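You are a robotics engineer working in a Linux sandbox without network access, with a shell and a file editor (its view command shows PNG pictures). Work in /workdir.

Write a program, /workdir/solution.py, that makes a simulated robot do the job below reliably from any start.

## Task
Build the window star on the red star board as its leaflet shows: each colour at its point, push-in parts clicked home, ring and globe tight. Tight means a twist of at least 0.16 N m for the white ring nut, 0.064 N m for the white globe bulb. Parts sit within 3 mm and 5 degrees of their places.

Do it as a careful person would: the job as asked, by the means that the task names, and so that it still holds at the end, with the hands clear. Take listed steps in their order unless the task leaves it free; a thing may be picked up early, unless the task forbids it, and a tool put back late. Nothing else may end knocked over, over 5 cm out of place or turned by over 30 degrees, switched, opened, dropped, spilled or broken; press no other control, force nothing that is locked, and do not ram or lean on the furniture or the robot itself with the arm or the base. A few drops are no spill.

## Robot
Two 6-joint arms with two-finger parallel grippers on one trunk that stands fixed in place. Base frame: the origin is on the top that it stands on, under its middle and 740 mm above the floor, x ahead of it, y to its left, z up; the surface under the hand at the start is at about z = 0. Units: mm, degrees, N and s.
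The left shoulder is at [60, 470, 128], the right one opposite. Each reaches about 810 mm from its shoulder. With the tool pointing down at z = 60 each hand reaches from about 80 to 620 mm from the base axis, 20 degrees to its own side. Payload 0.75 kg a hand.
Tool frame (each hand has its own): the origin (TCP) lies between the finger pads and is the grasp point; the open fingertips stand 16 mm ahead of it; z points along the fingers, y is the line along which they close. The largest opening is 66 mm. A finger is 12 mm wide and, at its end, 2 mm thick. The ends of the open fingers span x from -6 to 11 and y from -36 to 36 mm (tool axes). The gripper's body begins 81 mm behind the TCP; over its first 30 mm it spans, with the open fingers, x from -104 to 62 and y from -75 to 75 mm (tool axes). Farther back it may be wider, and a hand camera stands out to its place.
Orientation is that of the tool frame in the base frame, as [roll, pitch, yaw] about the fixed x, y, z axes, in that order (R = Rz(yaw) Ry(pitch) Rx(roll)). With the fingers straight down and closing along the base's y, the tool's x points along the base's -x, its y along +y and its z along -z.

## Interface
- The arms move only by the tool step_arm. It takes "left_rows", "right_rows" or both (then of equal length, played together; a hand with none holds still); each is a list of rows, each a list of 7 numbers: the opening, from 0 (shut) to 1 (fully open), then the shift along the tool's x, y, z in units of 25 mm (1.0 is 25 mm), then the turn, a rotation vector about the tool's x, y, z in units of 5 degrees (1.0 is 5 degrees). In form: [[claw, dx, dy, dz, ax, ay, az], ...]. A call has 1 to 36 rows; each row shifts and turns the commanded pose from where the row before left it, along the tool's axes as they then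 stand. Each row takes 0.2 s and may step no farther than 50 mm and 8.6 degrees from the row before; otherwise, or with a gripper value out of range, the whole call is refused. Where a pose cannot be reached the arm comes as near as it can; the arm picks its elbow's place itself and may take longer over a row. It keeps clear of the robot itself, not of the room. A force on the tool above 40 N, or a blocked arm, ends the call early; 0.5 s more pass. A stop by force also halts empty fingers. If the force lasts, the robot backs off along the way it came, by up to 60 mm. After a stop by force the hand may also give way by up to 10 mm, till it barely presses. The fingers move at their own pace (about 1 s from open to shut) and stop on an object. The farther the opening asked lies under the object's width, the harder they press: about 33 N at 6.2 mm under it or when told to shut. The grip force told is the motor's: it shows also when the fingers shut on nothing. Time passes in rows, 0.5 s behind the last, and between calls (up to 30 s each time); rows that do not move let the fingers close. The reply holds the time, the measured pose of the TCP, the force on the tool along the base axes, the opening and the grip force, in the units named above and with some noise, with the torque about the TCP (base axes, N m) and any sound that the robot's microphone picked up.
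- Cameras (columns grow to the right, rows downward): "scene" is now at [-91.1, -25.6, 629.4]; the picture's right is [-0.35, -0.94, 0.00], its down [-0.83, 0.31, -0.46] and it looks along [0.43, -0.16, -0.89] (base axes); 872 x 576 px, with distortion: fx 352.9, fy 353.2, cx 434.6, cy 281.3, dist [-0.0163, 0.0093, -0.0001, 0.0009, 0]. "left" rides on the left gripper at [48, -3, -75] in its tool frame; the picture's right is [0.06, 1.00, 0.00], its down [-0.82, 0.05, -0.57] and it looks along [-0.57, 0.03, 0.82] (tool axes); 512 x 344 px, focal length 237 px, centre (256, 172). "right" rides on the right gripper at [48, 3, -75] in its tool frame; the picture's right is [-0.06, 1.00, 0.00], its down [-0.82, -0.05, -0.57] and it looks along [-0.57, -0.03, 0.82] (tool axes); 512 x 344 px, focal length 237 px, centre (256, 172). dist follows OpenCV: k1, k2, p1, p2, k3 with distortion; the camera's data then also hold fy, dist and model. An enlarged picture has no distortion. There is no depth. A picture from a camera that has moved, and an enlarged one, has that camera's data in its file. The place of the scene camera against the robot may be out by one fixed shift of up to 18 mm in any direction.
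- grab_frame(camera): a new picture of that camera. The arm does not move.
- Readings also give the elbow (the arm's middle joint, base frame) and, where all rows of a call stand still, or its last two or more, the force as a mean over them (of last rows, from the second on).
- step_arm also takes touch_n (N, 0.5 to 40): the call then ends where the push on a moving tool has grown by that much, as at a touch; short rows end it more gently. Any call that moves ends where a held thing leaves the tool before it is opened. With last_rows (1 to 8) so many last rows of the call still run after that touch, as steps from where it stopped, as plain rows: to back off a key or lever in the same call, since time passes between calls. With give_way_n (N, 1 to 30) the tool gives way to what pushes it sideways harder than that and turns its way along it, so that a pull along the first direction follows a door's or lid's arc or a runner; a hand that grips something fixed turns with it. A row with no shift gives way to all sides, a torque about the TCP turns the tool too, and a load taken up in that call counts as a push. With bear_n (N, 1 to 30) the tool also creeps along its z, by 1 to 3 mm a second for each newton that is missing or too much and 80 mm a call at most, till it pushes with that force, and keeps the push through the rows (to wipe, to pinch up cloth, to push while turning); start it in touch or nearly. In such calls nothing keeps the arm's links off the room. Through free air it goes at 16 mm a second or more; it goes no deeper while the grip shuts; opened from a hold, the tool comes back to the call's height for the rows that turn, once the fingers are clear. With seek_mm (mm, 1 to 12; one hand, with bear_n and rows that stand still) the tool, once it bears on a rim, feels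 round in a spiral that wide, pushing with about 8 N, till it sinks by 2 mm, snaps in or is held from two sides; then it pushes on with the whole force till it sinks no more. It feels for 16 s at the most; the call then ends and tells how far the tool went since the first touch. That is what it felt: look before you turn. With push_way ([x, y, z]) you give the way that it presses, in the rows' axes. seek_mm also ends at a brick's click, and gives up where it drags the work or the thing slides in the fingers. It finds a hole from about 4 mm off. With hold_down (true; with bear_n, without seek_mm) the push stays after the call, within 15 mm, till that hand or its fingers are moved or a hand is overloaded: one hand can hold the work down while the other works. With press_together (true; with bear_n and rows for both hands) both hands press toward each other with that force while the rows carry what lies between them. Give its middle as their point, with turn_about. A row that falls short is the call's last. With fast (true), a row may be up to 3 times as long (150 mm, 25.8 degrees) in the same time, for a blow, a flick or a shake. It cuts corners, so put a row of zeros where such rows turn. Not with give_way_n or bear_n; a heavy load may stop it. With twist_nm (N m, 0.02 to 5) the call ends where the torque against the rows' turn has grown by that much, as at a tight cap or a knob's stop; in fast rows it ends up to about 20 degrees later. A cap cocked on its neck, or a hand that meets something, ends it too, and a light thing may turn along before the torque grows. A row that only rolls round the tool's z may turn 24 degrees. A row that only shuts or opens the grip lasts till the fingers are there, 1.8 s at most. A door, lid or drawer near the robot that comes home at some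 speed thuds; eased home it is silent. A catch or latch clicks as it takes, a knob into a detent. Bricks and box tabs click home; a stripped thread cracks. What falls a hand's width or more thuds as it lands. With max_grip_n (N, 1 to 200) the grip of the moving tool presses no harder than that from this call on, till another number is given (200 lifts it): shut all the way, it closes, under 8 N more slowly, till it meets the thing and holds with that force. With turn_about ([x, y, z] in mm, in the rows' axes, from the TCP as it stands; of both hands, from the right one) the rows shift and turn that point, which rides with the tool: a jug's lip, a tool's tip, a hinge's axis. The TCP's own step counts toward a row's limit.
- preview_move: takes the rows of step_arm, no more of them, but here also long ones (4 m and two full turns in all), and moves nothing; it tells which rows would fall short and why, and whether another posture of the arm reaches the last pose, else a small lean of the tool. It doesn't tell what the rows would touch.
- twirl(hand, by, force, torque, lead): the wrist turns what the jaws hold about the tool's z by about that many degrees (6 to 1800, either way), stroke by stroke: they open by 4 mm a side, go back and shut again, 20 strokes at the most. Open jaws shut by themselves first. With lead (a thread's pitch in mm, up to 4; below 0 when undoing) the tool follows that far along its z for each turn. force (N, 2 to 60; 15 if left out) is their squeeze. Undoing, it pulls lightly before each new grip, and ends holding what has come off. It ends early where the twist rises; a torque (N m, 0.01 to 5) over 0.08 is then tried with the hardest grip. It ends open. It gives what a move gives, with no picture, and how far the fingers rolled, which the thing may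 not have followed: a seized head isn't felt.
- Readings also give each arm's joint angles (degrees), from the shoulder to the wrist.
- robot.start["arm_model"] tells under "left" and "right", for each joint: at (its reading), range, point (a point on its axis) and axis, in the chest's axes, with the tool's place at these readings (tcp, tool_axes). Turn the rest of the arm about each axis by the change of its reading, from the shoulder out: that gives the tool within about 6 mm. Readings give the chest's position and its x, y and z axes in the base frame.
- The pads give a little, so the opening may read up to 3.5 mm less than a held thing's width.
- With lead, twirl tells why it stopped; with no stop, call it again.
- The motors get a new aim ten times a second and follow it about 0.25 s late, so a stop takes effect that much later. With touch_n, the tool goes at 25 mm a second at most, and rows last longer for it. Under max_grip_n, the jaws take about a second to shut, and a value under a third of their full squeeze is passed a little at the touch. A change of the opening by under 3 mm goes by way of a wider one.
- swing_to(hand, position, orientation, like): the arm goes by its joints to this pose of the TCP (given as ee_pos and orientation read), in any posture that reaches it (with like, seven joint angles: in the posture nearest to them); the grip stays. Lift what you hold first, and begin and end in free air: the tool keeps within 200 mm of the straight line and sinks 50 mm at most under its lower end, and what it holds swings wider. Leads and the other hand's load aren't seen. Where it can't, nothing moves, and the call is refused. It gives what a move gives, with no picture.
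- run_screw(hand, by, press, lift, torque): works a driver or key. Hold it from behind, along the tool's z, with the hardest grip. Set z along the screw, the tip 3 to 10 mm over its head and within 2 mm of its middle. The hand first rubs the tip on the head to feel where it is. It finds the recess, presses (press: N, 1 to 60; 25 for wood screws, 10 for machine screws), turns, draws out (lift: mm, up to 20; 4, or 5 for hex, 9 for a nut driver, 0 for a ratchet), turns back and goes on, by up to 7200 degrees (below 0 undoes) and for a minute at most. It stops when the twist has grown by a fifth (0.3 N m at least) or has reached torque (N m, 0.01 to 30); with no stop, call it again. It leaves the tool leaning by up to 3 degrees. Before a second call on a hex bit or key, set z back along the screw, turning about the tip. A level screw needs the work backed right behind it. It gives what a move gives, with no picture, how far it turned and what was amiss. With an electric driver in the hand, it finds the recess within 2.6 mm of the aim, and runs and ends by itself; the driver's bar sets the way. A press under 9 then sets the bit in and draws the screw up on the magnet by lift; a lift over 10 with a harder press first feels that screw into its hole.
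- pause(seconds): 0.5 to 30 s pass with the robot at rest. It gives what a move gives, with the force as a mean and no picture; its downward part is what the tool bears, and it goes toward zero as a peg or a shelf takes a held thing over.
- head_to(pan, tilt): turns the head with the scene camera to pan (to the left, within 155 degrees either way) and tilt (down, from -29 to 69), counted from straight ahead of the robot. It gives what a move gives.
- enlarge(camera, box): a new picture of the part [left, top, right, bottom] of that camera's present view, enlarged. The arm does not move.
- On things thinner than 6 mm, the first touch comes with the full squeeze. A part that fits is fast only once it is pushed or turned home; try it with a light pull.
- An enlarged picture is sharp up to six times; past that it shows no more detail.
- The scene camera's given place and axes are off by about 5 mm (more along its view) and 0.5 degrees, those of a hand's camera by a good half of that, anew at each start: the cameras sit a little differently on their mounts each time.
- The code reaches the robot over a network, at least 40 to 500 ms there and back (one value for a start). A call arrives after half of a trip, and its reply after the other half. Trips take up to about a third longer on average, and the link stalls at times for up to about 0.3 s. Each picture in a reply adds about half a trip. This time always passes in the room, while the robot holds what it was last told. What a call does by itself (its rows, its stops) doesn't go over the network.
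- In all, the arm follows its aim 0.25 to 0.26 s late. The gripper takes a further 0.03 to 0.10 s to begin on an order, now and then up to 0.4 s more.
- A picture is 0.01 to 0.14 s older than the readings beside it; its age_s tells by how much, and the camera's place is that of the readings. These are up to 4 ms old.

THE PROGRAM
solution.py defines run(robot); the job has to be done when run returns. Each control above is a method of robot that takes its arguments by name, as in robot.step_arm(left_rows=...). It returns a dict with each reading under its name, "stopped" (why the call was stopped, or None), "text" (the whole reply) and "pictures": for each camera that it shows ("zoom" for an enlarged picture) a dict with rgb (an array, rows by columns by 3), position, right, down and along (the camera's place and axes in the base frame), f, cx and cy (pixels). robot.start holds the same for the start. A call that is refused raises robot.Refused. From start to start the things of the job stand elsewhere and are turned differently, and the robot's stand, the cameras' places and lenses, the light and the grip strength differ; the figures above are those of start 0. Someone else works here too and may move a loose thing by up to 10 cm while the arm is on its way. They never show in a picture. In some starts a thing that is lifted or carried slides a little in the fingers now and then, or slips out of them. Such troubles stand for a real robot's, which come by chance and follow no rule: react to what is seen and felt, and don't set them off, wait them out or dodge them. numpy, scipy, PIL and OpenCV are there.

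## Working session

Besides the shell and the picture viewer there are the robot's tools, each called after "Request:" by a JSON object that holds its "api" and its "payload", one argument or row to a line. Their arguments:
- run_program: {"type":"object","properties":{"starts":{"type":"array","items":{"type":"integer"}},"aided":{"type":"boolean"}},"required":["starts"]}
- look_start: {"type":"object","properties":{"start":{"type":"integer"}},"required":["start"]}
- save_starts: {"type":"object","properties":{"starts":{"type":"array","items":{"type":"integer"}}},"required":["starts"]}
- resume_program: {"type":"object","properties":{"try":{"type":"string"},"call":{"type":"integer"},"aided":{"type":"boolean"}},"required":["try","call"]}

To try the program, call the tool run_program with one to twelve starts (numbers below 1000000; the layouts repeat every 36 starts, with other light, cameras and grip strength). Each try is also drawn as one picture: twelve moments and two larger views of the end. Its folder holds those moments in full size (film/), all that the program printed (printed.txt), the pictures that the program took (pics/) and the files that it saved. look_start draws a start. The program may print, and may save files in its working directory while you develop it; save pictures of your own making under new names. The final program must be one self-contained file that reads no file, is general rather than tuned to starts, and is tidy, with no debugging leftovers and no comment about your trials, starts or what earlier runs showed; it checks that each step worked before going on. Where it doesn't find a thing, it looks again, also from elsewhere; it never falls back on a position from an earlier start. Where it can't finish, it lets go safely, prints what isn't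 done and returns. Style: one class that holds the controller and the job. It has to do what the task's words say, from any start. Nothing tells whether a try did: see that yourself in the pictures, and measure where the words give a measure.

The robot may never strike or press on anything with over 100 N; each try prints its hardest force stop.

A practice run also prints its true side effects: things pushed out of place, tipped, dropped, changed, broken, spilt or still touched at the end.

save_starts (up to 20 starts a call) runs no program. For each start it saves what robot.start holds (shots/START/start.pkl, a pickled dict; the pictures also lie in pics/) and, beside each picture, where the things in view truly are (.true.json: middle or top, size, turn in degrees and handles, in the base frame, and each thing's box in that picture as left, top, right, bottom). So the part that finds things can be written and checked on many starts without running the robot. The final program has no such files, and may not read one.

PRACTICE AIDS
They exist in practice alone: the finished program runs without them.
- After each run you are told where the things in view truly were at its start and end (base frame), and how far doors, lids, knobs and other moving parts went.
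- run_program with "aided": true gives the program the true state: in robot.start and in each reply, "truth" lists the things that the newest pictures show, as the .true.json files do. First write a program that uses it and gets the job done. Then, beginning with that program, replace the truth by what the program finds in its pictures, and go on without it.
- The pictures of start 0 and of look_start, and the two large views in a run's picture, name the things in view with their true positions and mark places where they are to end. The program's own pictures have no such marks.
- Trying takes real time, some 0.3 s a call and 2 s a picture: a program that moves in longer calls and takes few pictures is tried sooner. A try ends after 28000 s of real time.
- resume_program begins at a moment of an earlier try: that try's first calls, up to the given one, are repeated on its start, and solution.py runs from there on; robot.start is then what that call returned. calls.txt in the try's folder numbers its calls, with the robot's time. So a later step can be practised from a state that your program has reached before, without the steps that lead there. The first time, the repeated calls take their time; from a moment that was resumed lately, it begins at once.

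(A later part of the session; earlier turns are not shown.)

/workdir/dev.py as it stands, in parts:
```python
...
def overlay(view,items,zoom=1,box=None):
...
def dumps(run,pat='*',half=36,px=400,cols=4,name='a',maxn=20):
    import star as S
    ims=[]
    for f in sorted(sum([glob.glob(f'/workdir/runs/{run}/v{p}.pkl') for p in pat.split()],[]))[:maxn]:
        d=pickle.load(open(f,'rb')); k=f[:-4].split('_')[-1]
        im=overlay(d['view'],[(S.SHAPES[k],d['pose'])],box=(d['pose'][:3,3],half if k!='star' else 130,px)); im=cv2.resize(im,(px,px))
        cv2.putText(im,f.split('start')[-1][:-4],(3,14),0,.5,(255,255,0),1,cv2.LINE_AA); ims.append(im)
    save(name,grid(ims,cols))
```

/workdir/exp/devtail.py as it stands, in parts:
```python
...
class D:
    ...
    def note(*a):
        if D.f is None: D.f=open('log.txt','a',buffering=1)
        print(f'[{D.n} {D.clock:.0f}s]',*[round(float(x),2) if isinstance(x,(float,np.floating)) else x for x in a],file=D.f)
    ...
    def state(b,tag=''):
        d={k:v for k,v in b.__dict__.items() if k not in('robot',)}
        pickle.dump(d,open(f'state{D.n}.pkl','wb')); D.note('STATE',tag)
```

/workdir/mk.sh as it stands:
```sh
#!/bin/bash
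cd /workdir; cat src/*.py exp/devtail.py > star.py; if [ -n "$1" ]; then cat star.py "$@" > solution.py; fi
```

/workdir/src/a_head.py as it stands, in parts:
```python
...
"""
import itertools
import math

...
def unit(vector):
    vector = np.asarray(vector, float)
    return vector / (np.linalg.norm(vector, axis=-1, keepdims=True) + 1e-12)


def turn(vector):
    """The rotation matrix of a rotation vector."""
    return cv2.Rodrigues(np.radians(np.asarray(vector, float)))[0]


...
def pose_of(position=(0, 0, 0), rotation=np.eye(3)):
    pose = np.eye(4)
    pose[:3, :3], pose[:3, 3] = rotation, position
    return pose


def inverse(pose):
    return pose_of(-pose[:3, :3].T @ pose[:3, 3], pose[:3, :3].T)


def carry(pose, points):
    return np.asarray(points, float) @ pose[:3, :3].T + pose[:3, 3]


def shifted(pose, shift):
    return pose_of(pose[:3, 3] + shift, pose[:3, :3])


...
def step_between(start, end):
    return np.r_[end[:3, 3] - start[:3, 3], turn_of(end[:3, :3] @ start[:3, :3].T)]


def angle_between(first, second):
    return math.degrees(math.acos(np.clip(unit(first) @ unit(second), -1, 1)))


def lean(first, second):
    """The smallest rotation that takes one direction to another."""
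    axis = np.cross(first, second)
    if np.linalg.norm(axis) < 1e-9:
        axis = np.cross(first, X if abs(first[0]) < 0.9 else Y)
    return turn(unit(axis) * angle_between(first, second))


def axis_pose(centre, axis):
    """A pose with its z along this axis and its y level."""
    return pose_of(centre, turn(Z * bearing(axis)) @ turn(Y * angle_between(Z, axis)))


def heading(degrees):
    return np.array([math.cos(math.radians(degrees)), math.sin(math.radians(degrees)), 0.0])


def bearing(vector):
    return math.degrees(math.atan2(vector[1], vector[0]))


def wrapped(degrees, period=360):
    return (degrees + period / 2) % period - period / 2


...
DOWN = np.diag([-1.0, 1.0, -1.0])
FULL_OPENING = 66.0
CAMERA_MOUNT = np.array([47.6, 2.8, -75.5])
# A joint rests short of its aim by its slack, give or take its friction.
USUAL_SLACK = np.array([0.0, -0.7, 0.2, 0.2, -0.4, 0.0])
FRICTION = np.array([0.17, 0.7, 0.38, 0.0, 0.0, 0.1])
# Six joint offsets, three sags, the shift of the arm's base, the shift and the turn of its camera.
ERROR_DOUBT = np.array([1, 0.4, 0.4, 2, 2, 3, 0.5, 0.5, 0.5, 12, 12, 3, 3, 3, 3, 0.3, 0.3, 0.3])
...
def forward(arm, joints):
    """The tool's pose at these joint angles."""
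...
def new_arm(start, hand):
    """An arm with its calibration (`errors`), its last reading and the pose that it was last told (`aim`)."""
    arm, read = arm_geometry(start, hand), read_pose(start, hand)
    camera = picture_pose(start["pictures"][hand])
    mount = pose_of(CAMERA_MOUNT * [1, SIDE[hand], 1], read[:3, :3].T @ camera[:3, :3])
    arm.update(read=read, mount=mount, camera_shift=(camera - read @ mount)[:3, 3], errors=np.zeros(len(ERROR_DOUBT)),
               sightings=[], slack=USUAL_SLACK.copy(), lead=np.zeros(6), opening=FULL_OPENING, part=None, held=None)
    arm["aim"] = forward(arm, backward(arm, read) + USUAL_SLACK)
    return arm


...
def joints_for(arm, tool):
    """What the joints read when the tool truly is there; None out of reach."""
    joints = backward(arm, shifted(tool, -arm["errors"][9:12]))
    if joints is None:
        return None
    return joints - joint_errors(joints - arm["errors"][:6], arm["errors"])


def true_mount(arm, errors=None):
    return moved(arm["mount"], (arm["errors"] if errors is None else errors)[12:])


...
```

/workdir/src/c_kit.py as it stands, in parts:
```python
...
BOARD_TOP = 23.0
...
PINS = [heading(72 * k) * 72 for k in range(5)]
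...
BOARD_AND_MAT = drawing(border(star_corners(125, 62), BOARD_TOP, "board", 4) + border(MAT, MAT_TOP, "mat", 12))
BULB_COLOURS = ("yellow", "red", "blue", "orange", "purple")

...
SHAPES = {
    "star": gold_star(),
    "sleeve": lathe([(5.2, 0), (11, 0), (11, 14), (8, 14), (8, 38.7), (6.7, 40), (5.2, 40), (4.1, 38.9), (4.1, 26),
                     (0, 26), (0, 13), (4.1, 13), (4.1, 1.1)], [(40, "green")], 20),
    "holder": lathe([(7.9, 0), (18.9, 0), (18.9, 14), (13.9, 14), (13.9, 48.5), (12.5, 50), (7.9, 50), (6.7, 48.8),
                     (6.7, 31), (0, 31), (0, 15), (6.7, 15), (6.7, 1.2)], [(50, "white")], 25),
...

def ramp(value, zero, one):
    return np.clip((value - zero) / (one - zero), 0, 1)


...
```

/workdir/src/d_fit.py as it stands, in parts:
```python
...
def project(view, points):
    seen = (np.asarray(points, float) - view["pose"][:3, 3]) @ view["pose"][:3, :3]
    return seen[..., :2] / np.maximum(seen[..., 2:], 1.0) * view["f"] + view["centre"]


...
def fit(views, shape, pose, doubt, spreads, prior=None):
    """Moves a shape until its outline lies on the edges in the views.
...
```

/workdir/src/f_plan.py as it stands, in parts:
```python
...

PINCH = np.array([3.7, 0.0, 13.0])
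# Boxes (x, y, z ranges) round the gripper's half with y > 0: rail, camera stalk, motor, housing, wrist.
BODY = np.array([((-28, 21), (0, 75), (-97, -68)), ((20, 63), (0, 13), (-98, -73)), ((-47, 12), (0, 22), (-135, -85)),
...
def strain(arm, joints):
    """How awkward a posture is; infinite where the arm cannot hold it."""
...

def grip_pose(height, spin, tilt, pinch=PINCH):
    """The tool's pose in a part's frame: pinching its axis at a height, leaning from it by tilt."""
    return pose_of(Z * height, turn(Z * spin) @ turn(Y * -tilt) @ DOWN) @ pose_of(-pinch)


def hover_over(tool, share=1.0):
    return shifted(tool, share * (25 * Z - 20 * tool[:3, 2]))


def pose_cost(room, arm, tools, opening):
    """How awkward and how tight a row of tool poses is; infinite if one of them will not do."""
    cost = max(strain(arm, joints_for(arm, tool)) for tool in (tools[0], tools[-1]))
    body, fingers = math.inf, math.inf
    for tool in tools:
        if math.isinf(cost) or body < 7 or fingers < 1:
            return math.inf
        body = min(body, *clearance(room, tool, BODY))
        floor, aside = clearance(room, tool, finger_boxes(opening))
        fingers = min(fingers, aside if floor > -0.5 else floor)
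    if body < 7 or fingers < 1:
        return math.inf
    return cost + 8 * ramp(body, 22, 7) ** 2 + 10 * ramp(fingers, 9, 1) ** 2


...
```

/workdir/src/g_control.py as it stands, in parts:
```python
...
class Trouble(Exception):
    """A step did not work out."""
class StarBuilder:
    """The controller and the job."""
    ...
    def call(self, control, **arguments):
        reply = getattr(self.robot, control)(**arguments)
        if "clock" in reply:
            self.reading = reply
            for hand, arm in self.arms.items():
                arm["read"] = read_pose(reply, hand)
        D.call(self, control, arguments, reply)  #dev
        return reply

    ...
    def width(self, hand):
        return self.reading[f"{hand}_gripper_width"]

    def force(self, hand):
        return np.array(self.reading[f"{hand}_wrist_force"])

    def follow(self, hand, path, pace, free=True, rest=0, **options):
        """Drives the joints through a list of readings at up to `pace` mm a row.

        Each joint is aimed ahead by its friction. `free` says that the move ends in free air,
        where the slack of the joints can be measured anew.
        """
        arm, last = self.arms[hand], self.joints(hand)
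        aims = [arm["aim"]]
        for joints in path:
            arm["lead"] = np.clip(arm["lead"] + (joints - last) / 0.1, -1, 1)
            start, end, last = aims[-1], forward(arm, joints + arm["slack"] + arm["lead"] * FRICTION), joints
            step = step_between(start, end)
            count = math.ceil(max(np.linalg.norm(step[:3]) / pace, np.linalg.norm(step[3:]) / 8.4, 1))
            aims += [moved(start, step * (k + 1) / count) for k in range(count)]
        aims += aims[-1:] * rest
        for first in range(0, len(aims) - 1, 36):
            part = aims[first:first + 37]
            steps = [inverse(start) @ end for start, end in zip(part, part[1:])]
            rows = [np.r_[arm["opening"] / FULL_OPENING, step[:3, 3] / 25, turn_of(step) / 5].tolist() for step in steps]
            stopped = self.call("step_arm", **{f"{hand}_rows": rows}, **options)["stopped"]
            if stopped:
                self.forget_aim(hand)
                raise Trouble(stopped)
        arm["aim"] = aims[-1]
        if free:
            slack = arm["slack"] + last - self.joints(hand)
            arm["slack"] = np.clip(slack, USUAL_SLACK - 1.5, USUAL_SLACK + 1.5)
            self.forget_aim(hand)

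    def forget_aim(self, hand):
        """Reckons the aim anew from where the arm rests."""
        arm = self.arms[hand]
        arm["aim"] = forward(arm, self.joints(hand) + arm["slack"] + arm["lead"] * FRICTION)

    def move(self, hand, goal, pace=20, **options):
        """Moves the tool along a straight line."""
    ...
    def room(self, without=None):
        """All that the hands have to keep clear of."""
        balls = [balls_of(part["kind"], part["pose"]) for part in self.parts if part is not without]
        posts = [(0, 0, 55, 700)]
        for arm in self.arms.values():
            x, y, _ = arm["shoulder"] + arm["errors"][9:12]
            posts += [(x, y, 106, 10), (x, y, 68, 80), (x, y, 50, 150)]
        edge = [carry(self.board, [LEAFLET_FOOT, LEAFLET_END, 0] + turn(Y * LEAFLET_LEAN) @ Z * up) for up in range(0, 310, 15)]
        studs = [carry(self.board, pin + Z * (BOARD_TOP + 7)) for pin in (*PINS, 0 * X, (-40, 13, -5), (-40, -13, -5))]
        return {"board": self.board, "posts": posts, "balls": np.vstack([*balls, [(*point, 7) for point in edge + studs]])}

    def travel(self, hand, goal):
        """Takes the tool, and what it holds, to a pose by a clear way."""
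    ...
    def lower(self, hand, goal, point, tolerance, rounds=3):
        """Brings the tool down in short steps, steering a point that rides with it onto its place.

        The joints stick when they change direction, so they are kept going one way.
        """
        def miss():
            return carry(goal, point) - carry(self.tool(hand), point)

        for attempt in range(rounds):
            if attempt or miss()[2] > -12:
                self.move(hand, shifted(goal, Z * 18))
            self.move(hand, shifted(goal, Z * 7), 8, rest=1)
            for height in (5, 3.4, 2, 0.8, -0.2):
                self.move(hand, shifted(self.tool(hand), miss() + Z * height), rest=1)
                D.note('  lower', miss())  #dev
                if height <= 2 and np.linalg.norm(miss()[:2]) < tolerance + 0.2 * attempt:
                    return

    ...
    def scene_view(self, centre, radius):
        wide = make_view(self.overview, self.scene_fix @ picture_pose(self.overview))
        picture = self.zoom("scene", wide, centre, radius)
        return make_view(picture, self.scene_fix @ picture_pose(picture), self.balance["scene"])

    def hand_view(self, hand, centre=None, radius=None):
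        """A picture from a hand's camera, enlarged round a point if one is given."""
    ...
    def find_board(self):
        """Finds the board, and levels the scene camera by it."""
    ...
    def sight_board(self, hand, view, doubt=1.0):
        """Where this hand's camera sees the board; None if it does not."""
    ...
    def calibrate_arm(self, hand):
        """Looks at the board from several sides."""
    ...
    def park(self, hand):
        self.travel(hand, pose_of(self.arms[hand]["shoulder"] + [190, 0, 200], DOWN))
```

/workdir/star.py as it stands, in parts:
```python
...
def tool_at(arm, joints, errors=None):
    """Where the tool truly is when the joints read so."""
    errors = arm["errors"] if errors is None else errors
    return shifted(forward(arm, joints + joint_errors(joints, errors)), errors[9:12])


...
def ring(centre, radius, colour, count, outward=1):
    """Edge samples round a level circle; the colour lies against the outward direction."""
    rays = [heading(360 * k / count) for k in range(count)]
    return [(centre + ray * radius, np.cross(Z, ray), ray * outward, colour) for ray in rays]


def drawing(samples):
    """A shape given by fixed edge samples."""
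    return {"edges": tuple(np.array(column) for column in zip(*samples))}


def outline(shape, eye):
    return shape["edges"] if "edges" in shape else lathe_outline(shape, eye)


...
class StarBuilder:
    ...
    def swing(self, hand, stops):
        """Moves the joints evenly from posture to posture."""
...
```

```bash
cd /workdir && cat >> src/f_plan.py <<'E'
def grip_choices(kind, poses, tilt):
    """The tool poses, none too slanted, that hold a part at this tilt, as (cost, spin, tool, pose)."""
    choices = []
    for spin, grip in grips_at(kind, tilt):
        for pose in poses:
            tool = pose @ grip
            if tool[2, 2] < -0.45 and abs(tool[2, 1]) < 0.3:
                choices.append(((angle_between(tool[:3, 2], -Z) / 25) ** 2 + 10 * abs(tool[2, 1]), spin, tool, pose))
    return choices


@functools.cache
def grips_at(kind, tilt):
    hold = HOLDS[kind]
    return [(spin, grip_pose(hold["height"], spin, tilt, hold["pinch"])) for spin in range(0, 360, 12)]


def best_choice(room, arm, choices, opening, lift):
    """The cheapest of these grips that the arm can take, hover over and lift by `lift`."""
    best = (math.inf, None, None)
    strained = [(cost + strain(arm, joints_for(arm, tool)), cost, tool, pose) for cost, _, tool, pose in choices]
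    for bound, cost, tool, pose in sorted(strained, key=lambda choice: choice[0]):
        if bound >= best[0] - 0.1:
            break
        cost += pose_cost(room, arm, [tool, hover_over(tool), hover_over(tool, 0.5), shifted(tool, Z * lift)], opening)
        if cost < best[0]:
            best = cost, tool, pose
    return best


def plan_transfer(room, arm, kind, pose, goals, lift):
    """The best way to take a part to one of its goal poses without a change of grip."""
    hold, options = HOLDS[kind], []
    for tilt in hold["tilts"]:
        takes = grip_choices(kind, [pose], tilt)
        sets = grip_choices(kind, goals, tilt) if takes else []
        blind = 4 * (abs(tilt - CAMERA_TILT) < hold["blind"])
        for spin in range(0, 72, 12) if kind == "star" else [None]:
            pair = [[choice for choice in choices if spin in (None, choice[1] % 72)] for choices in (takes, sets)]
            if all(pair):
                options.append((blind + sum(min(choice[0] for choice in choices) for choices in pair), blind, *pair))
    best = {"cost": math.inf}
    for bound, blind, takes, sets in sorted(options, key=lambda option: option[0]):
        if bound >= best["cost"]:
            break
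        take_cost, take, _ = best_choice(room, arm, takes, hold["opening"], 40)
        if take_cost + blind < best["cost"]:
            set_cost, put, goal = best_choice(room, arm, sets, hold["opening"], lift)
            if blind + take_cost + set_cost < best["cost"]:
                best = {"cost": blind + take_cost + set_cost, "grip": inverse(pose) @ take, "put": put, "goal": goal}
    return best


E
python - <<'E'
import re
s=open('/workdir/src/a_head.py').read()
s=s.replace("import itertools\n","import functools\nimport itertools\n")
s=s.replace('''# Six joint offsets''','''# N m for each degree that a joint stands off its aim.
STIFFNESS = np.array([0.75, 3.0, 3.0, 0.18, 0.65, 0.18])
# Six joint offsets''')
s=s.replace('''def true_mount(''','''def give(arm, joints):
    """How far each joint is aimed ahead for one newton of push straight down."""
    height = forward(arm, joints)[2, 3]
    drops = np.array([height - forward(arm, joints + step)[2, 3] for step in 0.1 * np.eye(6)])
    return np.degrees(drops * 10) / 1000 / STIFFNESS


def true_mount(''')
s=s.replace('''CAMERA_MOUNT = np.array([47.6, 2.8, -75.5])
''','''CAMERA_MOUNT = np.array([47.6, 2.8, -75.5])
# The fingers touch at their tips first. Gripped there at this tilt, a part's axis points at the camera.
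PINCH = np.array([3.7, 0.0, 13.0])
CAMERA_TILT = -26.0
''')
open('/workdir/src/a_head.py','w').write(s)
s=open('/workdir/src/f_plan.py').read()
s=s.replace("PINCH = np.array([3.7, 0.0, 13.0])\n","").replace("def grip_pose(height, spin, tilt, pinch=PINCH):","def grip_pose(height, spin, tilt, pinch):")
s=s.replace("for tool in (tools[0], tools[-1]))","for tool in (*tools[:2], tools[-1]))")
open('/workdir/src/f_plan.py','w').write(s)
s=open('/workdir/src/c_kit.py').read()
s=s.replace('''def ramp(value''','''def holding(width, opening, height, pinch=PINCH, blind=0, tilts=TILTS):
    """How a part is held: its width between the fingers, their opening before that, the height on the
    part and the point on the tool where they pinch, and how near to its axis the camera must not look."""
    return {"width": width, "opening": opening, "height": height, "pinch": np.array(pinch, float), "blind": blind,
            "tilts": tilts}


HOLDS = {
    "fuse": holding(6.4, 22, 0, tilts=(90, -90)),
    "holder": holding(28, 44, -6.5, blind=20),
    "sleeve": holding(16, 32, -1.5, blind=20),
    "star": holding(42, 58, 10),
    "nut": holding(44, 60, -1, (1, 0, 13)),
    "cup": holding(37, 52, 1),
    "globe": holding(40, 56, 10, (1, 0, 10), blind=40),
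    **{colour: holding(14, 34, -9.5, blind=35) for colour in BULB_COLOURS},
}


def mouth(*rings):
    """The top of a sleeve or of the holder, as circles of (radius, depth)."""
    return drawing([edge for radius, depth in rings for edge in ring(-Z * depth, radius, "any", 28)])


def step(kind, poses, entry, force, socket=None, twist=None):
    """A place on the board: the part's poses there, how far it slides in, the push that this may take,
    the mouth that it goes into or over with its position, and the twist that makes it tight."""
    return {"kind": kind, "poses": poses, "entry": entry, "force": force, "socket": socket, "twist": twist}


SLEEVE_MOUTHS = [(mouth((6.7, 0), (5.2, 0), (4.1, 1.1)), pin + Z * 63) for pin in PINS]
HOLDER_MOUTH = (mouth((12.5, 0), (7.9, 0), (6.7, 1.2)), Z * 73)
LIGHT, FIRM = 5, 30
STEPS = [
    step("fuse", [axis_pose((-40, 0, 29.5), Y * way) for way in (1, -1)], 5, FIRM),
    step("holder", [pose_of(Z * 48)], 14, FIRM),
    *[step("sleeve", [pose_of(pin + Z * 43)], 12, FIRM) for pin in PINS],
    step("star", [pose_of(Z * 37)], 36, LIGHT),
    step("nut", [pose_of(Z * 66)], 13, LIGHT, HOLDER_MOUTH, 0.16),
    *[step("cup", [pose_of(pin + Z * 48)], 22, LIGHT, socket) for pin, socket in zip(PINS, SLEEVE_MOUTHS)],
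    *[step(colour, [pose_of(pin + Z * 78)], 12, FIRM, socket)
      for colour, pin, socket in zip(BULB_COLOURS, PINS, SLEEVE_MOUTHS)],
    step("globe", [pose_of(Z * 94)], 9, LIGHT, HOLDER_MOUTH, 0.064),
]


def ramp(value''',1)
s=s.replace('''BULB_COLOURS = (''','''TILTS = (0, 180, *(way * tilt for tilt in (15, 25, 35, 45, 55, 70, 90, 110, 125, 135, 145, 165) for way in (1, -1)))
BULB_COLOURS = (''',1)
open('/workdir/src/c_kit.py','w').write(s)
s=open('/workdir/src/g_control.py').read()
s=s.replace('''        if "clock" in reply:
            self.reading = reply
''','''        self.sounds += str(reply.get("heard") or "")
        if "clock" in reply:
            self.reading = reply
''')
s=s.replace('''    def force(self, hand):
        return np.array(self.reading[f"{hand}_wrist_force"])
''','''    def load(self, hand):
        """What the shoulder joint bears beyond the arm's weight, as an upward force on the tool."""
        arm, force = self.arms[hand], np.array(self.reading[f"{hand}_wrist_force"])
        wrist = carry(arm["read"], -Z * arm["hand"]) - arm["shoulder"]
        return force[2] - force[:2] @ wrist[:2] * wrist[2] / (wrist[:2] @ wrist[:2])
''')
s=s.replace('''        if free:
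            slack = arm["slack"] + last - self.joints(hand)
            arm["slack"] = np.clip(slack, USUAL_SLACK - 1.5, USUAL_SLACK + 1.5)
            self.forget_aim(hand)
''','''        if free:
            self.learn_slack(hand, last)

    def learn_slack(self, hand, wanted):
        arm = self.arms[hand]
        arm["slack"] = np.clip(arm["slack"] + wanted - self.joints(hand), USUAL_SLACK - 2, USUAL_SLACK + 2)
        self.forget_aim(hand)
''')
s=s.replace('''        studs = [carry(self.board, pin + Z * (BOARD_TOP + 7)) for pin in (*PINS, 0 * X, (-40, 13, -5), (-40, -13, -5))]
        return {"board": self.board, "posts": posts, "balls": np.vstack([*balls, [(*point, 7) for point in edge + studs]])}
''','''        studs = [carry(self.board, pin + Z * 30) for pin in (*PINS, 0 * X)]
        balls += [(*point, 7) for point in edge + studs] + [(*carry(self.board, (-40, y, 30)), 3) for y in (14, -14)]
        return {"board": self.board, "posts": posts, "balls": np.vstack(balls)}
''')
s=s.replace('''            self.move(hand, shifted(goal, Z * 7), 8, rest=1)
''','''            self.move(hand, shifted(goal, Z * 7), 8, rest=1)
            self.arms[hand]["drags"].append(self.load(hand))
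''')
open('/workdir/src/g_control.py','w').write(s.rstrip('\n')+'\n\n')
s=open('/workdir/src/a_head.py').read()
s=s.replace("sightings=[], slack","sightings=[], drags=[], slack")
open('/workdir/src/a_head.py','w').write(s)
E
cat > src/h_job.py <<'E'
    # ------------------------------------------------------------ taking and placing

    def close_view(self, hand, kind, centre, margin):
        """A hand's picture that a part fills."""
        shape = SHAPES[kind]
        if kind == "star":
            return self.hand_view(hand)
        return self.hand_view(hand, centre, max(shape["high"], shape["radius"]) + margin)

    def look_at(self, hand, part):
        """Measures a loose part from close by; tells whether it lies where it was thought to."""
        kind, pose = part["kind"], part["pose"]
        view = self.close_view(hand, kind, pose[:3, 3], 16)
        lean_doubt = 0.3 if pose[2, 2] > 0.995 else 5
        found = fit([view], SHAPES[kind], pose, [4, 4, 1, lean_doubt, lean_doubt, 8], spreads_for(kind))
        D.note('look', step_between(pose, found["pose"]), found["share"], D.err(kind, found["pose"])); D.dump('look_' + kind, view, pose=found["pose"])  #dev
        if found["share"] < 0.3:
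            return False
        part["pose"] = found["pose"]
        return True

    def take(self, hand, part, grip):
        arm, hold = self.arms[hand], HOLDS[part["kind"]]
        arm["opening"] = hold["opening"]
        self.travel(hand, hover_over(part["pose"] @ grip))
        if not self.look_at(hand, part):
            raise Trouble("it is not where it was")
        tool = part["pose"] @ grip
        self.move(hand, shifted(tool, Z * 14))
        self.lower(hand, tool, hold["pinch"], 1.0, 1)
        self.move(hand, shifted(self.tool(hand), carry(tool, hold["pinch"]) - carry(self.tool(hand), hold["pinch"])), free=False)
        self.grip(hand, 0, 8)
        arm["held"] = inverse(self.tool(hand)) @ part["pose"]
        self.grip(hand, 0)
        arm["part"] = part
        D.note('grip', self.width(hand), step_between(inverse(grip), arm["held"]), D.err(part["kind"], part["pose"]))  #dev
        if self.width(hand) < 0.5 * hold["width"]:
            arm["part"] = None
            self.move(hand, hover_over(self.tool(hand)))
            raise Trouble("the fingers shut on nothing")
        self.move(hand, shifted(self.tool(hand), Z * 40))

    def measure_held(self, hand, view):
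        """Finds how the part sits in the fingers, where it may have slid or turned."""
        arm = self.arms[hand]
        kind, best = arm["part"]["kind"], None
        inside, pinch = dict(view, pose=true_mount(arm)), pose_of(HOLDS[kind]["pinch"])
        if kind != "star":
            inside["cover"] = None
        for angle in (0, 12, -12, 25, -25, 40, -40):
            start = pinch @ pose_of(0 * X, turn(Y * angle)) @ inverse(pinch) @ arm["held"]
            found = fit([inside], SHAPES[kind], start, [3, 2, 2, 4, 8, 4], spreads_for(kind))
            if best is None or found["share"] > best["share"] + 0.02:
                best = found
            if best["share"] > 0.5 and angle < 0:
                break
        D.note('held', step_between(arm["held"], best["pose"]), best["share"], D.err(kind, self.tool(hand) @ best["pose"])); D.dump('held_' + kind, inside, pose=best["pose"], prior=arm["held"])  #dev
        arm["held"] = best["pose"]

    def sight_place(self, hand, place, put):
        """Measures the held part and its place with the same camera; returns how far the place seems shifted."""
        arm, kind = self.arms[hand], place["kind"]
        hover = shifted(put, Z * (place["entry"] + 22))
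        if place["socket"] is None:
            self.travel(hand, hover)
            view, seat = self.hand_view(hand), place["poses"][0][:3, 3]
            board = None if kind == "star" else self.sight_board(hand, view)
            if kind != "star":
                view = self.close_view(hand, kind, (self.tool(hand) @ arm["held"])[:3, 3], 10)
            self.measure_held(hand, view)
            return np.zeros(3) if board is None else carry(board, seat) - carry(self.board, seat)
        shape, centre = place["socket"][0], carry(self.board, place["socket"][1])
        aside = unit((carry(hover, CAMERA_MOUNT) - centre) * [1, 1, 0]) * (SHAPES[kind]["radius"] - 2)
        self.travel(hand, shifted(hover, aside))
        view = self.close_view(hand, kind, 0.75 * (self.tool(hand) @ arm["held"])[:3, 3] + 0.25 * centre, 16)
        self.measure_held(hand, view)
        cover_up(view, SHAPES[kind], self.tool(hand) @ arm["held"])
        found = max((fit([view], shape, pose_of(centre + shift), [2, 2, 0.5, 0.5, 0.5, 0.1], [1, 0.6, 0.4, 0.25, 0.2], pose_of(centre))
                     for shift in (0 * X, *(1.5 * heading(angle) for angle in range(0, 360, 60)))),
                    key=lambda found: found["count"])
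        D.note('mouth', found["pose"][:3, 3] - centre, found["share"], found["count"]); D.dump('mouth_' + kind, view, pose=found["pose"], shape=shape)  #dev
        return found["pose"][:3, 3] - centre if found["count"] > 25 else np.zeros(3)

    def press(self, hand, goal, tip, entry, force):
        """Slides the held part down to its seat; returns how far above it the part stopped.

        Where the part resists, the joints are aimed so that the push goes straight down.
        """
        def height():
            return (carry(self.tool(hand), tip) - carry(goal, tip))[2]

        arm, push = self.arms[hand], 0.0
        drag = np.median(arm["drags"][-7:])
        for _ in range(50):
            before = height()
            joints = joints_for(arm, shifted(goal, Z * (before - (5 if 8 < before < entry - 5 else 2.5))))
            self.follow(hand, [joints + give(arm, joints) * push], 48, free=False)
            load, moving = self.load(hand) - drag, before - height() > 0.8
            D.note('  push', push, carry(self.tool(hand), tip) - carry(goal, tip), load, self.sounds, D.near(arm["part"]["kind"], goal @ arm["held"]))  #dev
            if "snap" in self.sounds or "click" in self.sounds:
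                break
            if moving:
                push = min(push, max(load - 1, 0))
                if load < 1.5 and height() > entry:
                    self.learn_slack(hand, joints)
            elif load > (force if height() < 7 else LIGHT):
                break
            elif load > 1.5:
                push += 2 if push < 6 else 4
            else:
                arm["slack"][1] += 0.25
        return height()

    def ease(self, hand):
        """Takes the push off."""
        self.follow(hand, [self.joints(hand)], 15, free=False)

    def insert(self, hand, place, put):
        """Sets the held part on its place and pushes it home; tells whether it got there."""
        arm, kind = self.arms[hand], place["kind"]
        for attempt in range(4):
            shift = self.sight_place(hand, place, put)
            seats = [shifted(self.board @ pose, shift) for pose in place["poses"]]
            goal = seated(kind, put @ arm["held"], seats) @ inverse(arm["held"])
            tip = carry(arm["held"], Z * (0 if kind == "fuse" else SHAPES[kind]["low"]))
            self.lower(hand, shifted(goal, Z * (place["entry"] + 2)), tip, 0.6)
            self.sounds = ""
            height = self.press(hand, goal, tip, place["entry"], place["force"])
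            self.ease(hand)
            if height < 5:
                return True
            self.move(hand, shifted(self.tool(hand), Z * (place["entry"] + 15 - height)))
        return False

    def release(self, hand):
        arm = self.arms[hand]
        arm["part"]["pose"] = self.tool(hand) @ arm["held"]
        self.grip(hand, HOLDS[arm["part"]["kind"]]["opening"])
        arm["part"] = None
        self.move(hand, hover_over(self.tool(hand)))


E
cat >> src/d_fit.py <<'E'
def cover_up(view, shape, pose):
    """Leaves out of later fits all that a thing hides."""
    points = outline(shape, carry(inverse(pose), view["pose"][:3, 3]))[0]
    hull = cv2.convexHull(np.round(project(view, carry(pose, points))).astype(np.int32))
    cv2.fillPoly(view["cover"], [hull], 255)


def spreads_for(kind):
    """The search widths for fitting a part from close by; fluted rims are matched loosely."""
    return [3, 2, 1.2, 0.8, 0.8] if kind in ("nut", "cup") else [3, 2, 1, 0.5, 0.35]


E
cat >> src/f_plan.py <<'E'
def seated(kind, pose, seats):
    """The pose in a seat that takes the least turning from this one."""
    seat = max(seats, key=lambda seat: seat[:3, 2] @ pose[:3, 2])
    rotation = lean(pose[:3, 2], seat[:3, 2]) @ pose[:3, :3]
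    if kind == "star":
        rotation = turn(Z * wrapped(bearing(seat[:3, 0]) - bearing(rotation[:, 0]), 72)) @ rotation
    return pose_of(seat[:3, 3], rotation)


E
cat >> exp/devtail.py <<'E'
    @staticmethod
    def kindof(name):
        w=name.split(); return {'globe':'globe','push-in':w[0]}.get(w[1],w[-1])
    @staticmethod
    def true(kind,pose):
        off=D.b.board@pose_of([-373.3,84.7,0]); c=[(carry(off,t['centre']),t) for t in getattr(D,'last_truth',[]) if D.kindof(t['name'])==kind]
        c=[x for x in c if np.linalg.norm(x[0]-pose[:3,3])<45]
        return min(c,key=lambda x:np.linalg.norm(x[0]-pose[:3,3])) if c else None
    @staticmethod
    def err(kind,pose):
        t=D.true(kind,pose); return '' if t is None else f"err {(pose[:3,3]-t[0]).round(1)} tilt {angle_between(Z,pose[:3,2]):.0f}/{t[1]['tilt']}"
    @staticmethod
    def near(kind,pose):
        t=D.true(kind,pose); return '' if t is None else f"T {[int(x) for x in t[1]['centre']]} {t[1]['tilt']} {t[1]['yaw']:.0f}"
    @staticmethod
    def dump(tag,view,**k):
        v=dict(view,maps={},rgb=cv2.imencode('.jpg',np.clip(view['rgb'],0,255).astype(np.uint8),[1,97])[1],cover=None if view['cover'] is None else cv2.imencode('.png',view['cover'])[1])
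        pickle.dump(dict(view=v,board=D.b.board,**k),open(f'v{D.n:04d}_{tag}.pkl','wb'))
    @staticmethod
    def restore(b,path):
        b.__dict__.update(pickle.load(open(path,'rb'))); D.b=b; D.n=int(re.findall(r'state(\d+)',path)[0])
E
python - <<'E'
s=open('/workdir/dev.py').read()
s=s.replace('''        d=pickle.load(open(f,'rb')); k=f[:-4].split('_')[-1]
        im=overlay(d['view'],[(S.SHAPES[k],d['pose'])]''','''        d=undump(f); k=f[:-4].split('_')[-1]; d['view']['rgb']=255*(d['view']['rgb']/230)**.7
        im=overlay(d['view'],[(d.get('shape') or S.SHAPES[k],d['pose'])]''')
s+='''def undump(f):
    d=pickle.load(open(f,'rb')); v=d['view']
    if v['rgb'].ndim<3:
        v['rgb']=cv2.imdecode(v['rgb'],1)
        if v['cover'] is not None: v['cover']=cv2.imdecode(v['cover'],0)
    v['rgb']=v['rgb'].astype(np.float32); return d
'''
open('/workdir/dev.py','w').write(s)
E
cat > exp/e9.py <<'E'
def truths(b):
    b.parts=[p for p in b.parts if p.get('done')]; off=b.board@pose_of([-373.3,84.7,0])
    for c in ([390,150,0],[250,-450,0]):
        b.scene_view(np.array(c),140)
        for t in D.last_truth:
            k=D.kindof(t['name']); p=carry(off,t['centre'])
            if k in SHAPES and all(np.linalg.norm(p-q['pose'][:3,3])>16 for q in b.parts):
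                b.parts.append(dict(kind=k,tilt=t['tilt'],pose=axis_pose(p,heading(t['yaw']) if k=='fuse' else Z) if k!='star' else pose_of(p-[11,0,8],turn(Z*(t['yaw']+90)))))
def run(robot):
    b=StarBuilder(robot); hand='right'
    b.move('right',pose_of([250,-500,330],DOWN),45)
    b.find_board(); truths(b); b.calibrate_arm(hand)
    for place in [STEPS[i] for i in (0,1,4,7,16,8)]:
        kind=place['kind']
        if kind=='star': b.park(hand); hand='left'; b.calibrate_arm(hand)
        elif hand=='left': b.park(hand); hand='right'
        for i in range(2):
            part=min([p for p in b.parts if p['kind']==kind and not p.get('done') and not p['tilt']],key=lambda p:np.linalg.norm(p['pose'][:3,3]-[350,-350,0]))
            t=time.process_time(); plan=plan_transfer(b.room(part),b.arms[hand],kind,part['pose'],[b.board@p for p in place['poses']],place['entry']+22)
            D.note('PLAN',kind,plan['cost'],angle_between(plan['put'][:3,2],-Z),time.process_time()-t)
            try: b.take(hand,part,plan['grip']); break
            except Trouble as e: D.note('TROUBLE',e); b.park(hand); truths(b)
        ok=b.insert(hand,place,plan['put']); b.release(hand); part['done']=True; D.note('DONE',ok,D.near(kind,part['pose'])); D.state(b,kind)
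E
./mk.sh exp/e9.py; python -c "import solution"
```

```text
(no output)
```

Request:
{"api": "run_program", "payload": {
  "starts": [2,3],
  "aided": true
}}

```text
start 2: the program ran to its end; ended at 276 s after 217 calls; force stops 0; side effects: none; picture: runs/015_start2/film.png
truly, at the start (base frame, mm): gold star middle [389.0, 194.0, 19.0], turned -80.0 degrees; silver reflector cup middle [267.0, -398.0, 18.0], turned 180.0 degrees; silver reflector cup middle [199.0, -285.0, 7.0], turned -73.0 degrees; silver reflector cup middle [487.0, -564.0, 7.0], turned 27.0 degrees; silver reflector cup middle [181.0, -410.0, 7.0], turned 148.0 degrees; silver reflector cup middle [430.0, -244.0, 18.0], turned 70.0 degrees; glass fuse middle [184.0, -161.0, 3.0], turned 98.0 degrees; white lamp holder middle [262.0, -473.0, 36.0], turned 163.0 degrees; white ring nut middle [367.0, -334.0, 17.0], turned -15.0 degrees; white globe bulb middle [294.0, -576.0, 30.0], turned -159.0 degrees; green lamp sleeve middle [321.0, -266.0, 31.0], turned -11.0 degrees; yellow push-in bulb middle [451.0, -301.0, 38.0], turned -92.0 degrees; green lamp sleeve middle [317.0, -477.0, 31.0], turned -163.0 degrees; red push-in bulb middle [226.0, -203.0, 27.0], turned -170.0 degrees; green lamp sleeve middle [282.0, -337.0, 31.0], turned 135.0 degrees; blue push-in bulb middle [516.0, -365.0, 38.0], turned 139.0 degrees
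truly, at the end (base frame, mm): gold star middle [366.0, -92.0, 45.0], turned 127.0 degrees; silver reflector cup middle [267.0, -398.0, 18.0], turned 180.0 degrees; silver reflector cup middle [199.0, -285.0, 7.0], turned -73.0 degrees; silver reflector cup middle [181.0, -410.0, 7.0], turned 148.0 degrees; silver reflector cup middle [430.0, -244.0, 18.0], turned 70.0 degrees; white lamp holder middle [373.0, -85.0, 48.0], turned -149.0 degrees; white ring nut middle [373.0, -85.0, 65.0], turned -27.0 degrees; white globe bulb middle [294.0, -576.0, 30.0], turned -159.0 degrees; green lamp sleeve middle [321.0, -266.0, 31.0], turned -11.0 degrees; yellow push-in bulb middle [451.0, -301.0, 38.0], turned -92.0 degrees; green lamp sleeve middle [317.0, -477.0, 31.0], turned -163.0 degrees; red push-in bulb middle [226.0, -203.0, 27.0], turned -170.0 degrees; green lamp sleeve middle [315.0, -43.0, 43.0], turned 171.0 degrees; blue push-in bulb middle [315.0, -43.0, 78.0], turned -160.0 degrees; green lamp sleeve middle [433.0, -354.0, 31.0], turned -34.0 degrees; orange push-in bulb middle [370.0, -541.0, 27.0], turned -106.0 degrees

start 3: the program crashed; ended at 20 s after 16 calls; force stops 0; side effects: none; picture: runs/015_start3/film.png
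truly, at the start (base frame, mm): gold star middle [404.0, 210.0, 19.0], turned -90.0 degrees; silver reflector cup middle [230.0, -522.0, 14.0], turned -166.0 degrees; silver reflector cup middle [211.0, -191.0, 7.0], turned 142.0 degrees; silver reflector cup middle [309.0, -526.0, 18.0], turned 26.0 degrees; silver reflector cup middle [209.0, -322.0, 7.0], turned -77.0 degrees; silver reflector cup middle [299.0, -430.0, 18.0], turned 8.0 degrees; glass fuse middle [213.0, 25.0, 3.0], turned 44.0 degrees; white lamp holder middle [335.0, -365.0, 36.0], turned -29.0 degrees; white ring nut middle [109.0, -298.0, 6.0], turned 102.0 degrees; white globe bulb middle [508.0, -422.0, 41.0], turned 75.0 degrees; green lamp sleeve middle [393.0, -332.0, 31.0], turned 118.0 degrees; yellow push-in bulb middle [268.0, -374.0, 38.0], turned -119.0 degrees; green lamp sleeve middle [327.0, -289.0, 31.0], turned -173.0 degrees; red push-in bulb middle [495.0, -512.0, 38.0], turned -153.0 degrees; green lamp sleeve middle [217.0, -252.0, 20.0], turned -58.0 degrees; blue push-in bulb middle [430.0, -241.0, 38.0], turned 79.0 degrees
truly, at the end (base frame, mm): gold star middle [404.0, 210.0, 19.0], turned -90.0 degrees; silver reflector cup middle [230.0, -522.0, 14.0], turned -166.0 degrees; silver reflector cup middle [211.0, -191.0, 7.0], turned 142.0 degrees; silver reflector cup middle [309.0, -526.0, 18.0], turned 26.0 degrees; silver reflector cup middle [209.0, -322.0, 7.0], turned -77.0 degrees; silver reflector cup middle [299.0, -430.0, 18.0], turned 8.0 degrees; glass fuse middle [213.0, 25.0, 3.0], turned 44.0 degrees; white lamp holder middle [335.0, -365.0, 36.0], turned -29.0 degrees; white ring nut middle [109.0, -298.0, 6.0], turned 102.0 degrees; green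 lamp sleeve middle [393.0, -332.0, 31.0], turned 118.0 degrees; yellow push-in bulb middle [268.0, -374.0, 38.0], turned -119.0 degrees; green lamp sleeve middle [327.0, -289.0, 31.0], turned -173.0 degrees; green lamp sleeve middle [217.0, -252.0, 20.0], turned -58.0 degrees; blue push-in bulb middle [430.0, -241.0, 38.0], turned 79.0 degrees; green lamp sleeve middle [266.0, -255.0, 31.0], turned 125.0 degrees; orange push-in bulb middle [397.0, -443.0, 38.0], turned 175.0 degrees
Traceback (most recent call last):
  File "solution.py", line 1335, in run
    part=min([p for p in b.parts if p['kind']==kind and not p.get('done') and not p['tilt']],key=lambda p:np.linalg.norm(p['pose'][:3,3]-[350,-350,0]))
ValueError: min() iterable argument is empty
```

```bash
cd /workdir; grep -v 'lower\|fingers \[\|sight\|> step' runs/015_start2/log.txt | cut -c1-150 | sed 's/  */ /g'
```

```text
[6 3s] board [367.32 -84.99 12.23] [-0.11 -0.1 0.56] 0.86
[16 20s] PLAN fuse 0.39 0.0 0.01
[18 22s] look [-1.82 -0.15 -0.03 0.75 0.1 -0.28] 0.33 err [-1.8 -0.2 -0. ] tilt 89/0
[27 34s] grip 4.9 [ 0.93 -2. 1.21 0.02 0.06 -0.18] err [ 2.2 -0.1 -0. ] tilt 89/1
[31 38s] held [ 0.08 2.06 -0.56 -0. 2.67 -0.16] 0.74 err [ 0.4 -0.3 -0.3] tilt 93/1
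[43 52s] push 0.0 [-0.14 -0.33 5.7 ] -0.17 T [333, -85, 35] 2 89
[44 53s] push 0.0 [-0.24 0.42 3.7 ] 2.03 T [333, -85, 33] 2 90
[45 54s] push 0.0 [-0.23 0.54 3.4 ] 4.46 T [333, -85, 33] 2 90
[46 55s] push 2.0 [-0.39 0.65 2. ] 4.34 T [333, -84, 31] 2 90
[47 55s] push 2.0 [-0.39 0.75 1.2 ] 5.56 snap T [333, -84, 30] 2 90
[50 59s] DONE True T [333, -84, 30] 2 90
[50 59s] STATE fuse
[50 59s] PLAN holder 0.09 0.0 0.03
[52 63s] look [ 1.34 -0.87 1.87 -0.18 -0.23 0.09] 0.63 err [ 1.3 -0.9 1.9] tilt 0/0
[60 74s] grip 26.5 [-0.67 0.29 -0.16 -0.22 -0.27 -0.24] err [ 1.3 -0.9 1.9] tilt 0/0
[64 79s] held [ 0.09 -0.29 0.07 0.1 0.06 0. ] 0.66 err [-0.2 -0.1 0.8] tilt 1/1
[77 94s] push 0.0 [-0.68 1.35 15.84] 0.5 T [373, -83, 63] 0 -148
[78 95s] push 0.0 [ 0.52 -0.87 13.13] -0.07 T [374, -86, 60] 0 -149
[79 96s] push 0.0 [ 1.16 -1.1 11.12] 1.05 T [375, -86, 58] 0 -149
[80 97s] push 0.0 [ 0.38 -0.17 10.02] 1.75 T [374, -85, 57] 0 -149
[81 98s] push 0.0 [ 0.55 -0.11 9.22] 2.99 T [374, -85, 56] 0 -149
[82 99s] push 0.0 [ 0.62 -0.11 8.81] 2.14 T [374, -85, 56] 0 -149
[83 100s] push 2.0 [ 0.27 -0.21 5.72] 7.33 T [374, -85, 53] 0 -149
[84 100s] push 2.0 [ 0.27 -0.21 5.52] 8.18 T [374, -85, 53] 0 -149
[85 101s] push 4.0 [ 0.33 -0.17 5.23] 8.99 T [374, -85, 52] 0 -149
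[86 102s] push 6.0 [ 0.38 -0.25 1.52] 7.89 snap T [374, -85, 49] 0 -149
[89 106s] DONE True T [374, -85, 48] 0 -149
[89 106s] STATE holder
[89 106s] PLAN sleeve 0.13 0.0 0.04
[91 109s] look [ 1.53 -0.17 0.84 -0.08 -0.07 0.02] 0.77 err [ 1.5 -0.2 0.8] tilt 0/0
[99 119s] grip 14.4 [-0.08 0.51 -1.03 0.1 -0.05 0.32] err [ 1.5 -0.2 0.8] tilt 0/0
[103 123s] held [ 0.32 -0.49 -0.08 -0.04 0.03 -0.01] 0.68 err [ 0.2 -0.7 0.5] tilt 1/1
[110 131s] push 0.0 [-0.83 0.16 10.51] 0.25 T [315, -42, 52] 0 170
[111 132s] push 0.0 [-0.8 -0.35 8.91] 0.05 T [315, -42, 51] 0 170
[112 133s] push 0.0 [-0.78 0.01 7.52] -0.68 T [315, -42, 49] 0 170
[113 134s] push 0.0 [-0.31 0.13 7.52] 1.08 T [316, -42, 49] 0 171
[114 135s] push 0.0 [-0.11 0.23 6.41] 0.84 T [316, -42, 48] 0 171
[115 136s] push 0.0 [-0.11 0.33 6.21] 1.89 T [316, -42, 48] 0 171
[116 137s] push 2.0 [-0.69 -0.75 2.21] 2.14 snap T [315, -43, 44] 0 170
[119 140s] DONE True T [315, -43, 43] 0 171
[119 140s] STATE sleeve
[128 160s] PLAN star 5.21 35.0 0.19
[130 166s] look [ 0.99 -2.18 0.3 -0.07 -0.13 0.73] 0.86 err [-10. -2.2 -7.7] tilt 0/0
[140 178s] grip 41.0 [-0.16 -0.16 -0.13 -0.08 0.11 0.17] err [-10. -2.2 -7.7] tilt 0/0
[143 186s] held [ 0.48 0.35 -0.13 0.13 0.01 -0.06] 0.67 err [ 8.4 7.7 -6.1] tilt 1/1
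[148 191s] push 0.0 [-0.29 0.14 35.97] -1.66 T [365, -92, 80] 0 126
[149 192s] push 0.0 [ 0.07 -0.96 35.49] -0.09 T [365, -93, 79] 0 126
[150 193s] push 0.0 [ 0.38 -1.24 31.98] 0.49 T [365, -93, 76] 0 126
[151 194s] push 0.0 [ 0.6 0.42 26.04] -0.57 T [366, -92, 70] 0 127
[152 194s] push 0.0 [ 0.5 0.85 19.54] -0.06 T [366, -91, 63] 0 127
[153 195s] push 0.0 [ 0.51 0.45 12.84] -0.16 T [366, -91, 57] 0 127
[154 196s] push 0.0 [0.49 0.51 6.54] 0.56 T [366, -91, 51] 0 127
[155 197s] push 0.0 [0.51 0.49 2.74] -0.32 T [366, -91, 47] 0 127
[156 198s] push 0.0 [ 0.45 -0.17 1.15] 1.82 T [366, -92, 45] 0 127
[157 199s] push 0.0 [ 0.54 -0.42 0.96] 3.42 T [366, -92, 45] 0 127
[158 200s] push 2.0 [ 0.58 -0.58 0.78] 9.33 T [366, -92, 45] 0 127
[161 203s] DONE True T [366, -91, 45] 0 127
[161 203s] STATE star
[162 208s] PLAN blue 2.28 15.0 0.08
[164 212s] look [0.67 0.44 1.78 0.19 0.16 0.06] 0.56 err [0.7 0.4 1.8] tilt 0/0
[172 222s] grip 15.0 [-0.85 0.04 -1.47 -0.19 -0.09 -0.18] err [0.7 0.4 1.8] tilt 0/0
[175 228s] held [ 0.08 0.05 0.27 0.34 -0.69 -0.09] 0.59 err [-1.2 -1. 1.8] tilt 0/0
[175 228s] mouth [-0.17 -0.43 -0.09] 0.73 54.36
[181 235s] push 0.0 [-0.55 -0.24 12.4 ] -0.71 T [315, -41, 88] 1 -160
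[182 236s] push 0.0 [-0.4 -0.38 11.93] 3.39 T [316, -42, 88] 1 -160
[183 236s] push 2.0 [-0.51 -0.8 6.54] -0.12 T [315, -42, 82] 1 -160
[184 237s] push 0 [-0.4 -0.35 3.54] 1.07 T [316, -42, 79] 1 -160
[185 238s] push 0 [-0.45 -0.81 2.35] 7.83 snap T [316, -42, 78] 1 -160
[188 242s] DONE True T [315, -42, 78] 0 -160
[188 242s] STATE blue
[188 242s] PLAN nut 0.33 0.0 0.05
[190 246s] look [ 2.17 -0.06 0.35 0.02 -0.09 -0. ] 0.62 err [ 2.2 -0.1 0.3] tilt 0/0
[198 255s] grip 43.3 [ 0.32 0.05 0.24 -0.08 -0.33 -0.03] err [ 2.2 -0.1 0.3] tilt 0/0
[201 260s] held [ 1.38 0.1 -1.03 -0.02 0.14 -0. ] 0.62 err [ 0.3 -0.1 1.4] tilt 1/1
[201 260s] mouth [0. 0. 0.] 0.0 0.0
[206 266s] push 0.0 [ 0.16 1.26 16.14] 0.33 T [374, -84, 81] 0 -27
[207 267s] push 0.0 [-0.04 1.16 14.84] -0.12 T [374, -84, 80] 0 -27
[208 268s] push 0.0 [-0.06 -0.83 9.96] -0.57 T [373, -86, 75] 0 -27
[209 269s] push 0.0 [ 0.39 -0.24 7.09] 0.68 T [374, -85, 72] 0 -27
[210 270s] push 0.0 [0.81 0.29 5.39] 0.78 T [374, -84, 71] 0 -27
[211 270s] push 0.0 [0.79 0.36 4.08] -0.09 T [374, -85, 69] 0 -27
[212 271s] push 0.0 [ 0.02 -0.61 -0.24] 1.33 T [373, -86, 65] 0 -27
[213 272s] push 0.0 [ 0.02 -0.58 -0.23] 4.34 T [373, -85, 65] 0 -27
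[214 273s] push 2.0 [ 0.12 -0.49 -0.33] 10.28 T [374, -85, 65] 0 -27
[217 276s] DONE True T [373, -85, 65] 0 -27
[217 276s] STATE nut
```

```bash
cd /workdir && tail -3 runs/015_start2/calls.txt | cut -c1-150; cat > exp/e10.py <<'E'
def run(robot):
    b=StarBuilder.__new__(StarBuilder); b.robot=robot; D.restore(b,'/workdir/runs/015_start2/state217.pkl'); hand='right'; arm=b.arms[hand]
    part=[p for p in b.parts if p['kind']=='nut'][0]; pinch=HOLDS['nut']['pinch']
    c=carry(b.board,Z*65)
    for stroke in range(6):
        t=D.true('nut',part['pose']); c[2]=t[0][2]
        q=joints_for(arm,pose_of(c+Z*12.5,DOWN)); q[5]=-160; T=tool_at(arm,q)
        arm['opening']=58; b.swing(hand,[joints_for(arm,shifted(T,Z*16))]); b.lower(hand,T,pinch,1,1)
        b.grip(hand,0,15); q=b.joints(hand); T=b.tool(hand); tight=False
        D.note('GRIP',b.width(hand),b.reading['right_finger_force'],b.reading['right_moment'],D.near('nut',part['pose']))
        for k in range(10):
            q[5]+=31; j=q+give(arm,q)*(2+.1*k)
            try: b.follow(hand,[j],48,free=False,twist_nm=.12)
            except Trouble as e: D.note('STOP',e); tight=True
            D.note(q[5],b.joints(hand)[5],b.tool(hand)[:3,3]-T[:3,3],b.load(hand),b.width(hand),b.reading['right_moment'],D.near('nut',part['pose']))
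            if tight: break
        if tight:
            D.state(b,'tight'); q[5]=b.joints(hand)[5]
            for g in (15,33):
              b.grip(hand,0,g)
              for k in range(12):
                q[5]+=1 if k<6 else 4; b.follow(hand,[q+give(arm,q)*2],48,free=False,rest=2)
                D.note(g,q[5],b.joints(hand)[5],b.tool(hand)[:3,3]-T[:3,3],b.width(hand),b.reading['right_moment'],D.near('nut',part['pose']),D.near('holder',part['pose']))
        b.grip(hand,58); b.move(hand,shifted(b.tool(hand),Z*16))
        if tight and D.true('nut',part['pose'])[0][2]<61: break
    D.state(b)
E
./mk.sh exp/e10.py
```

```text
215 273.9 s step_arm
216 274.9 s step_arm
217 276.4 s step_arm
```

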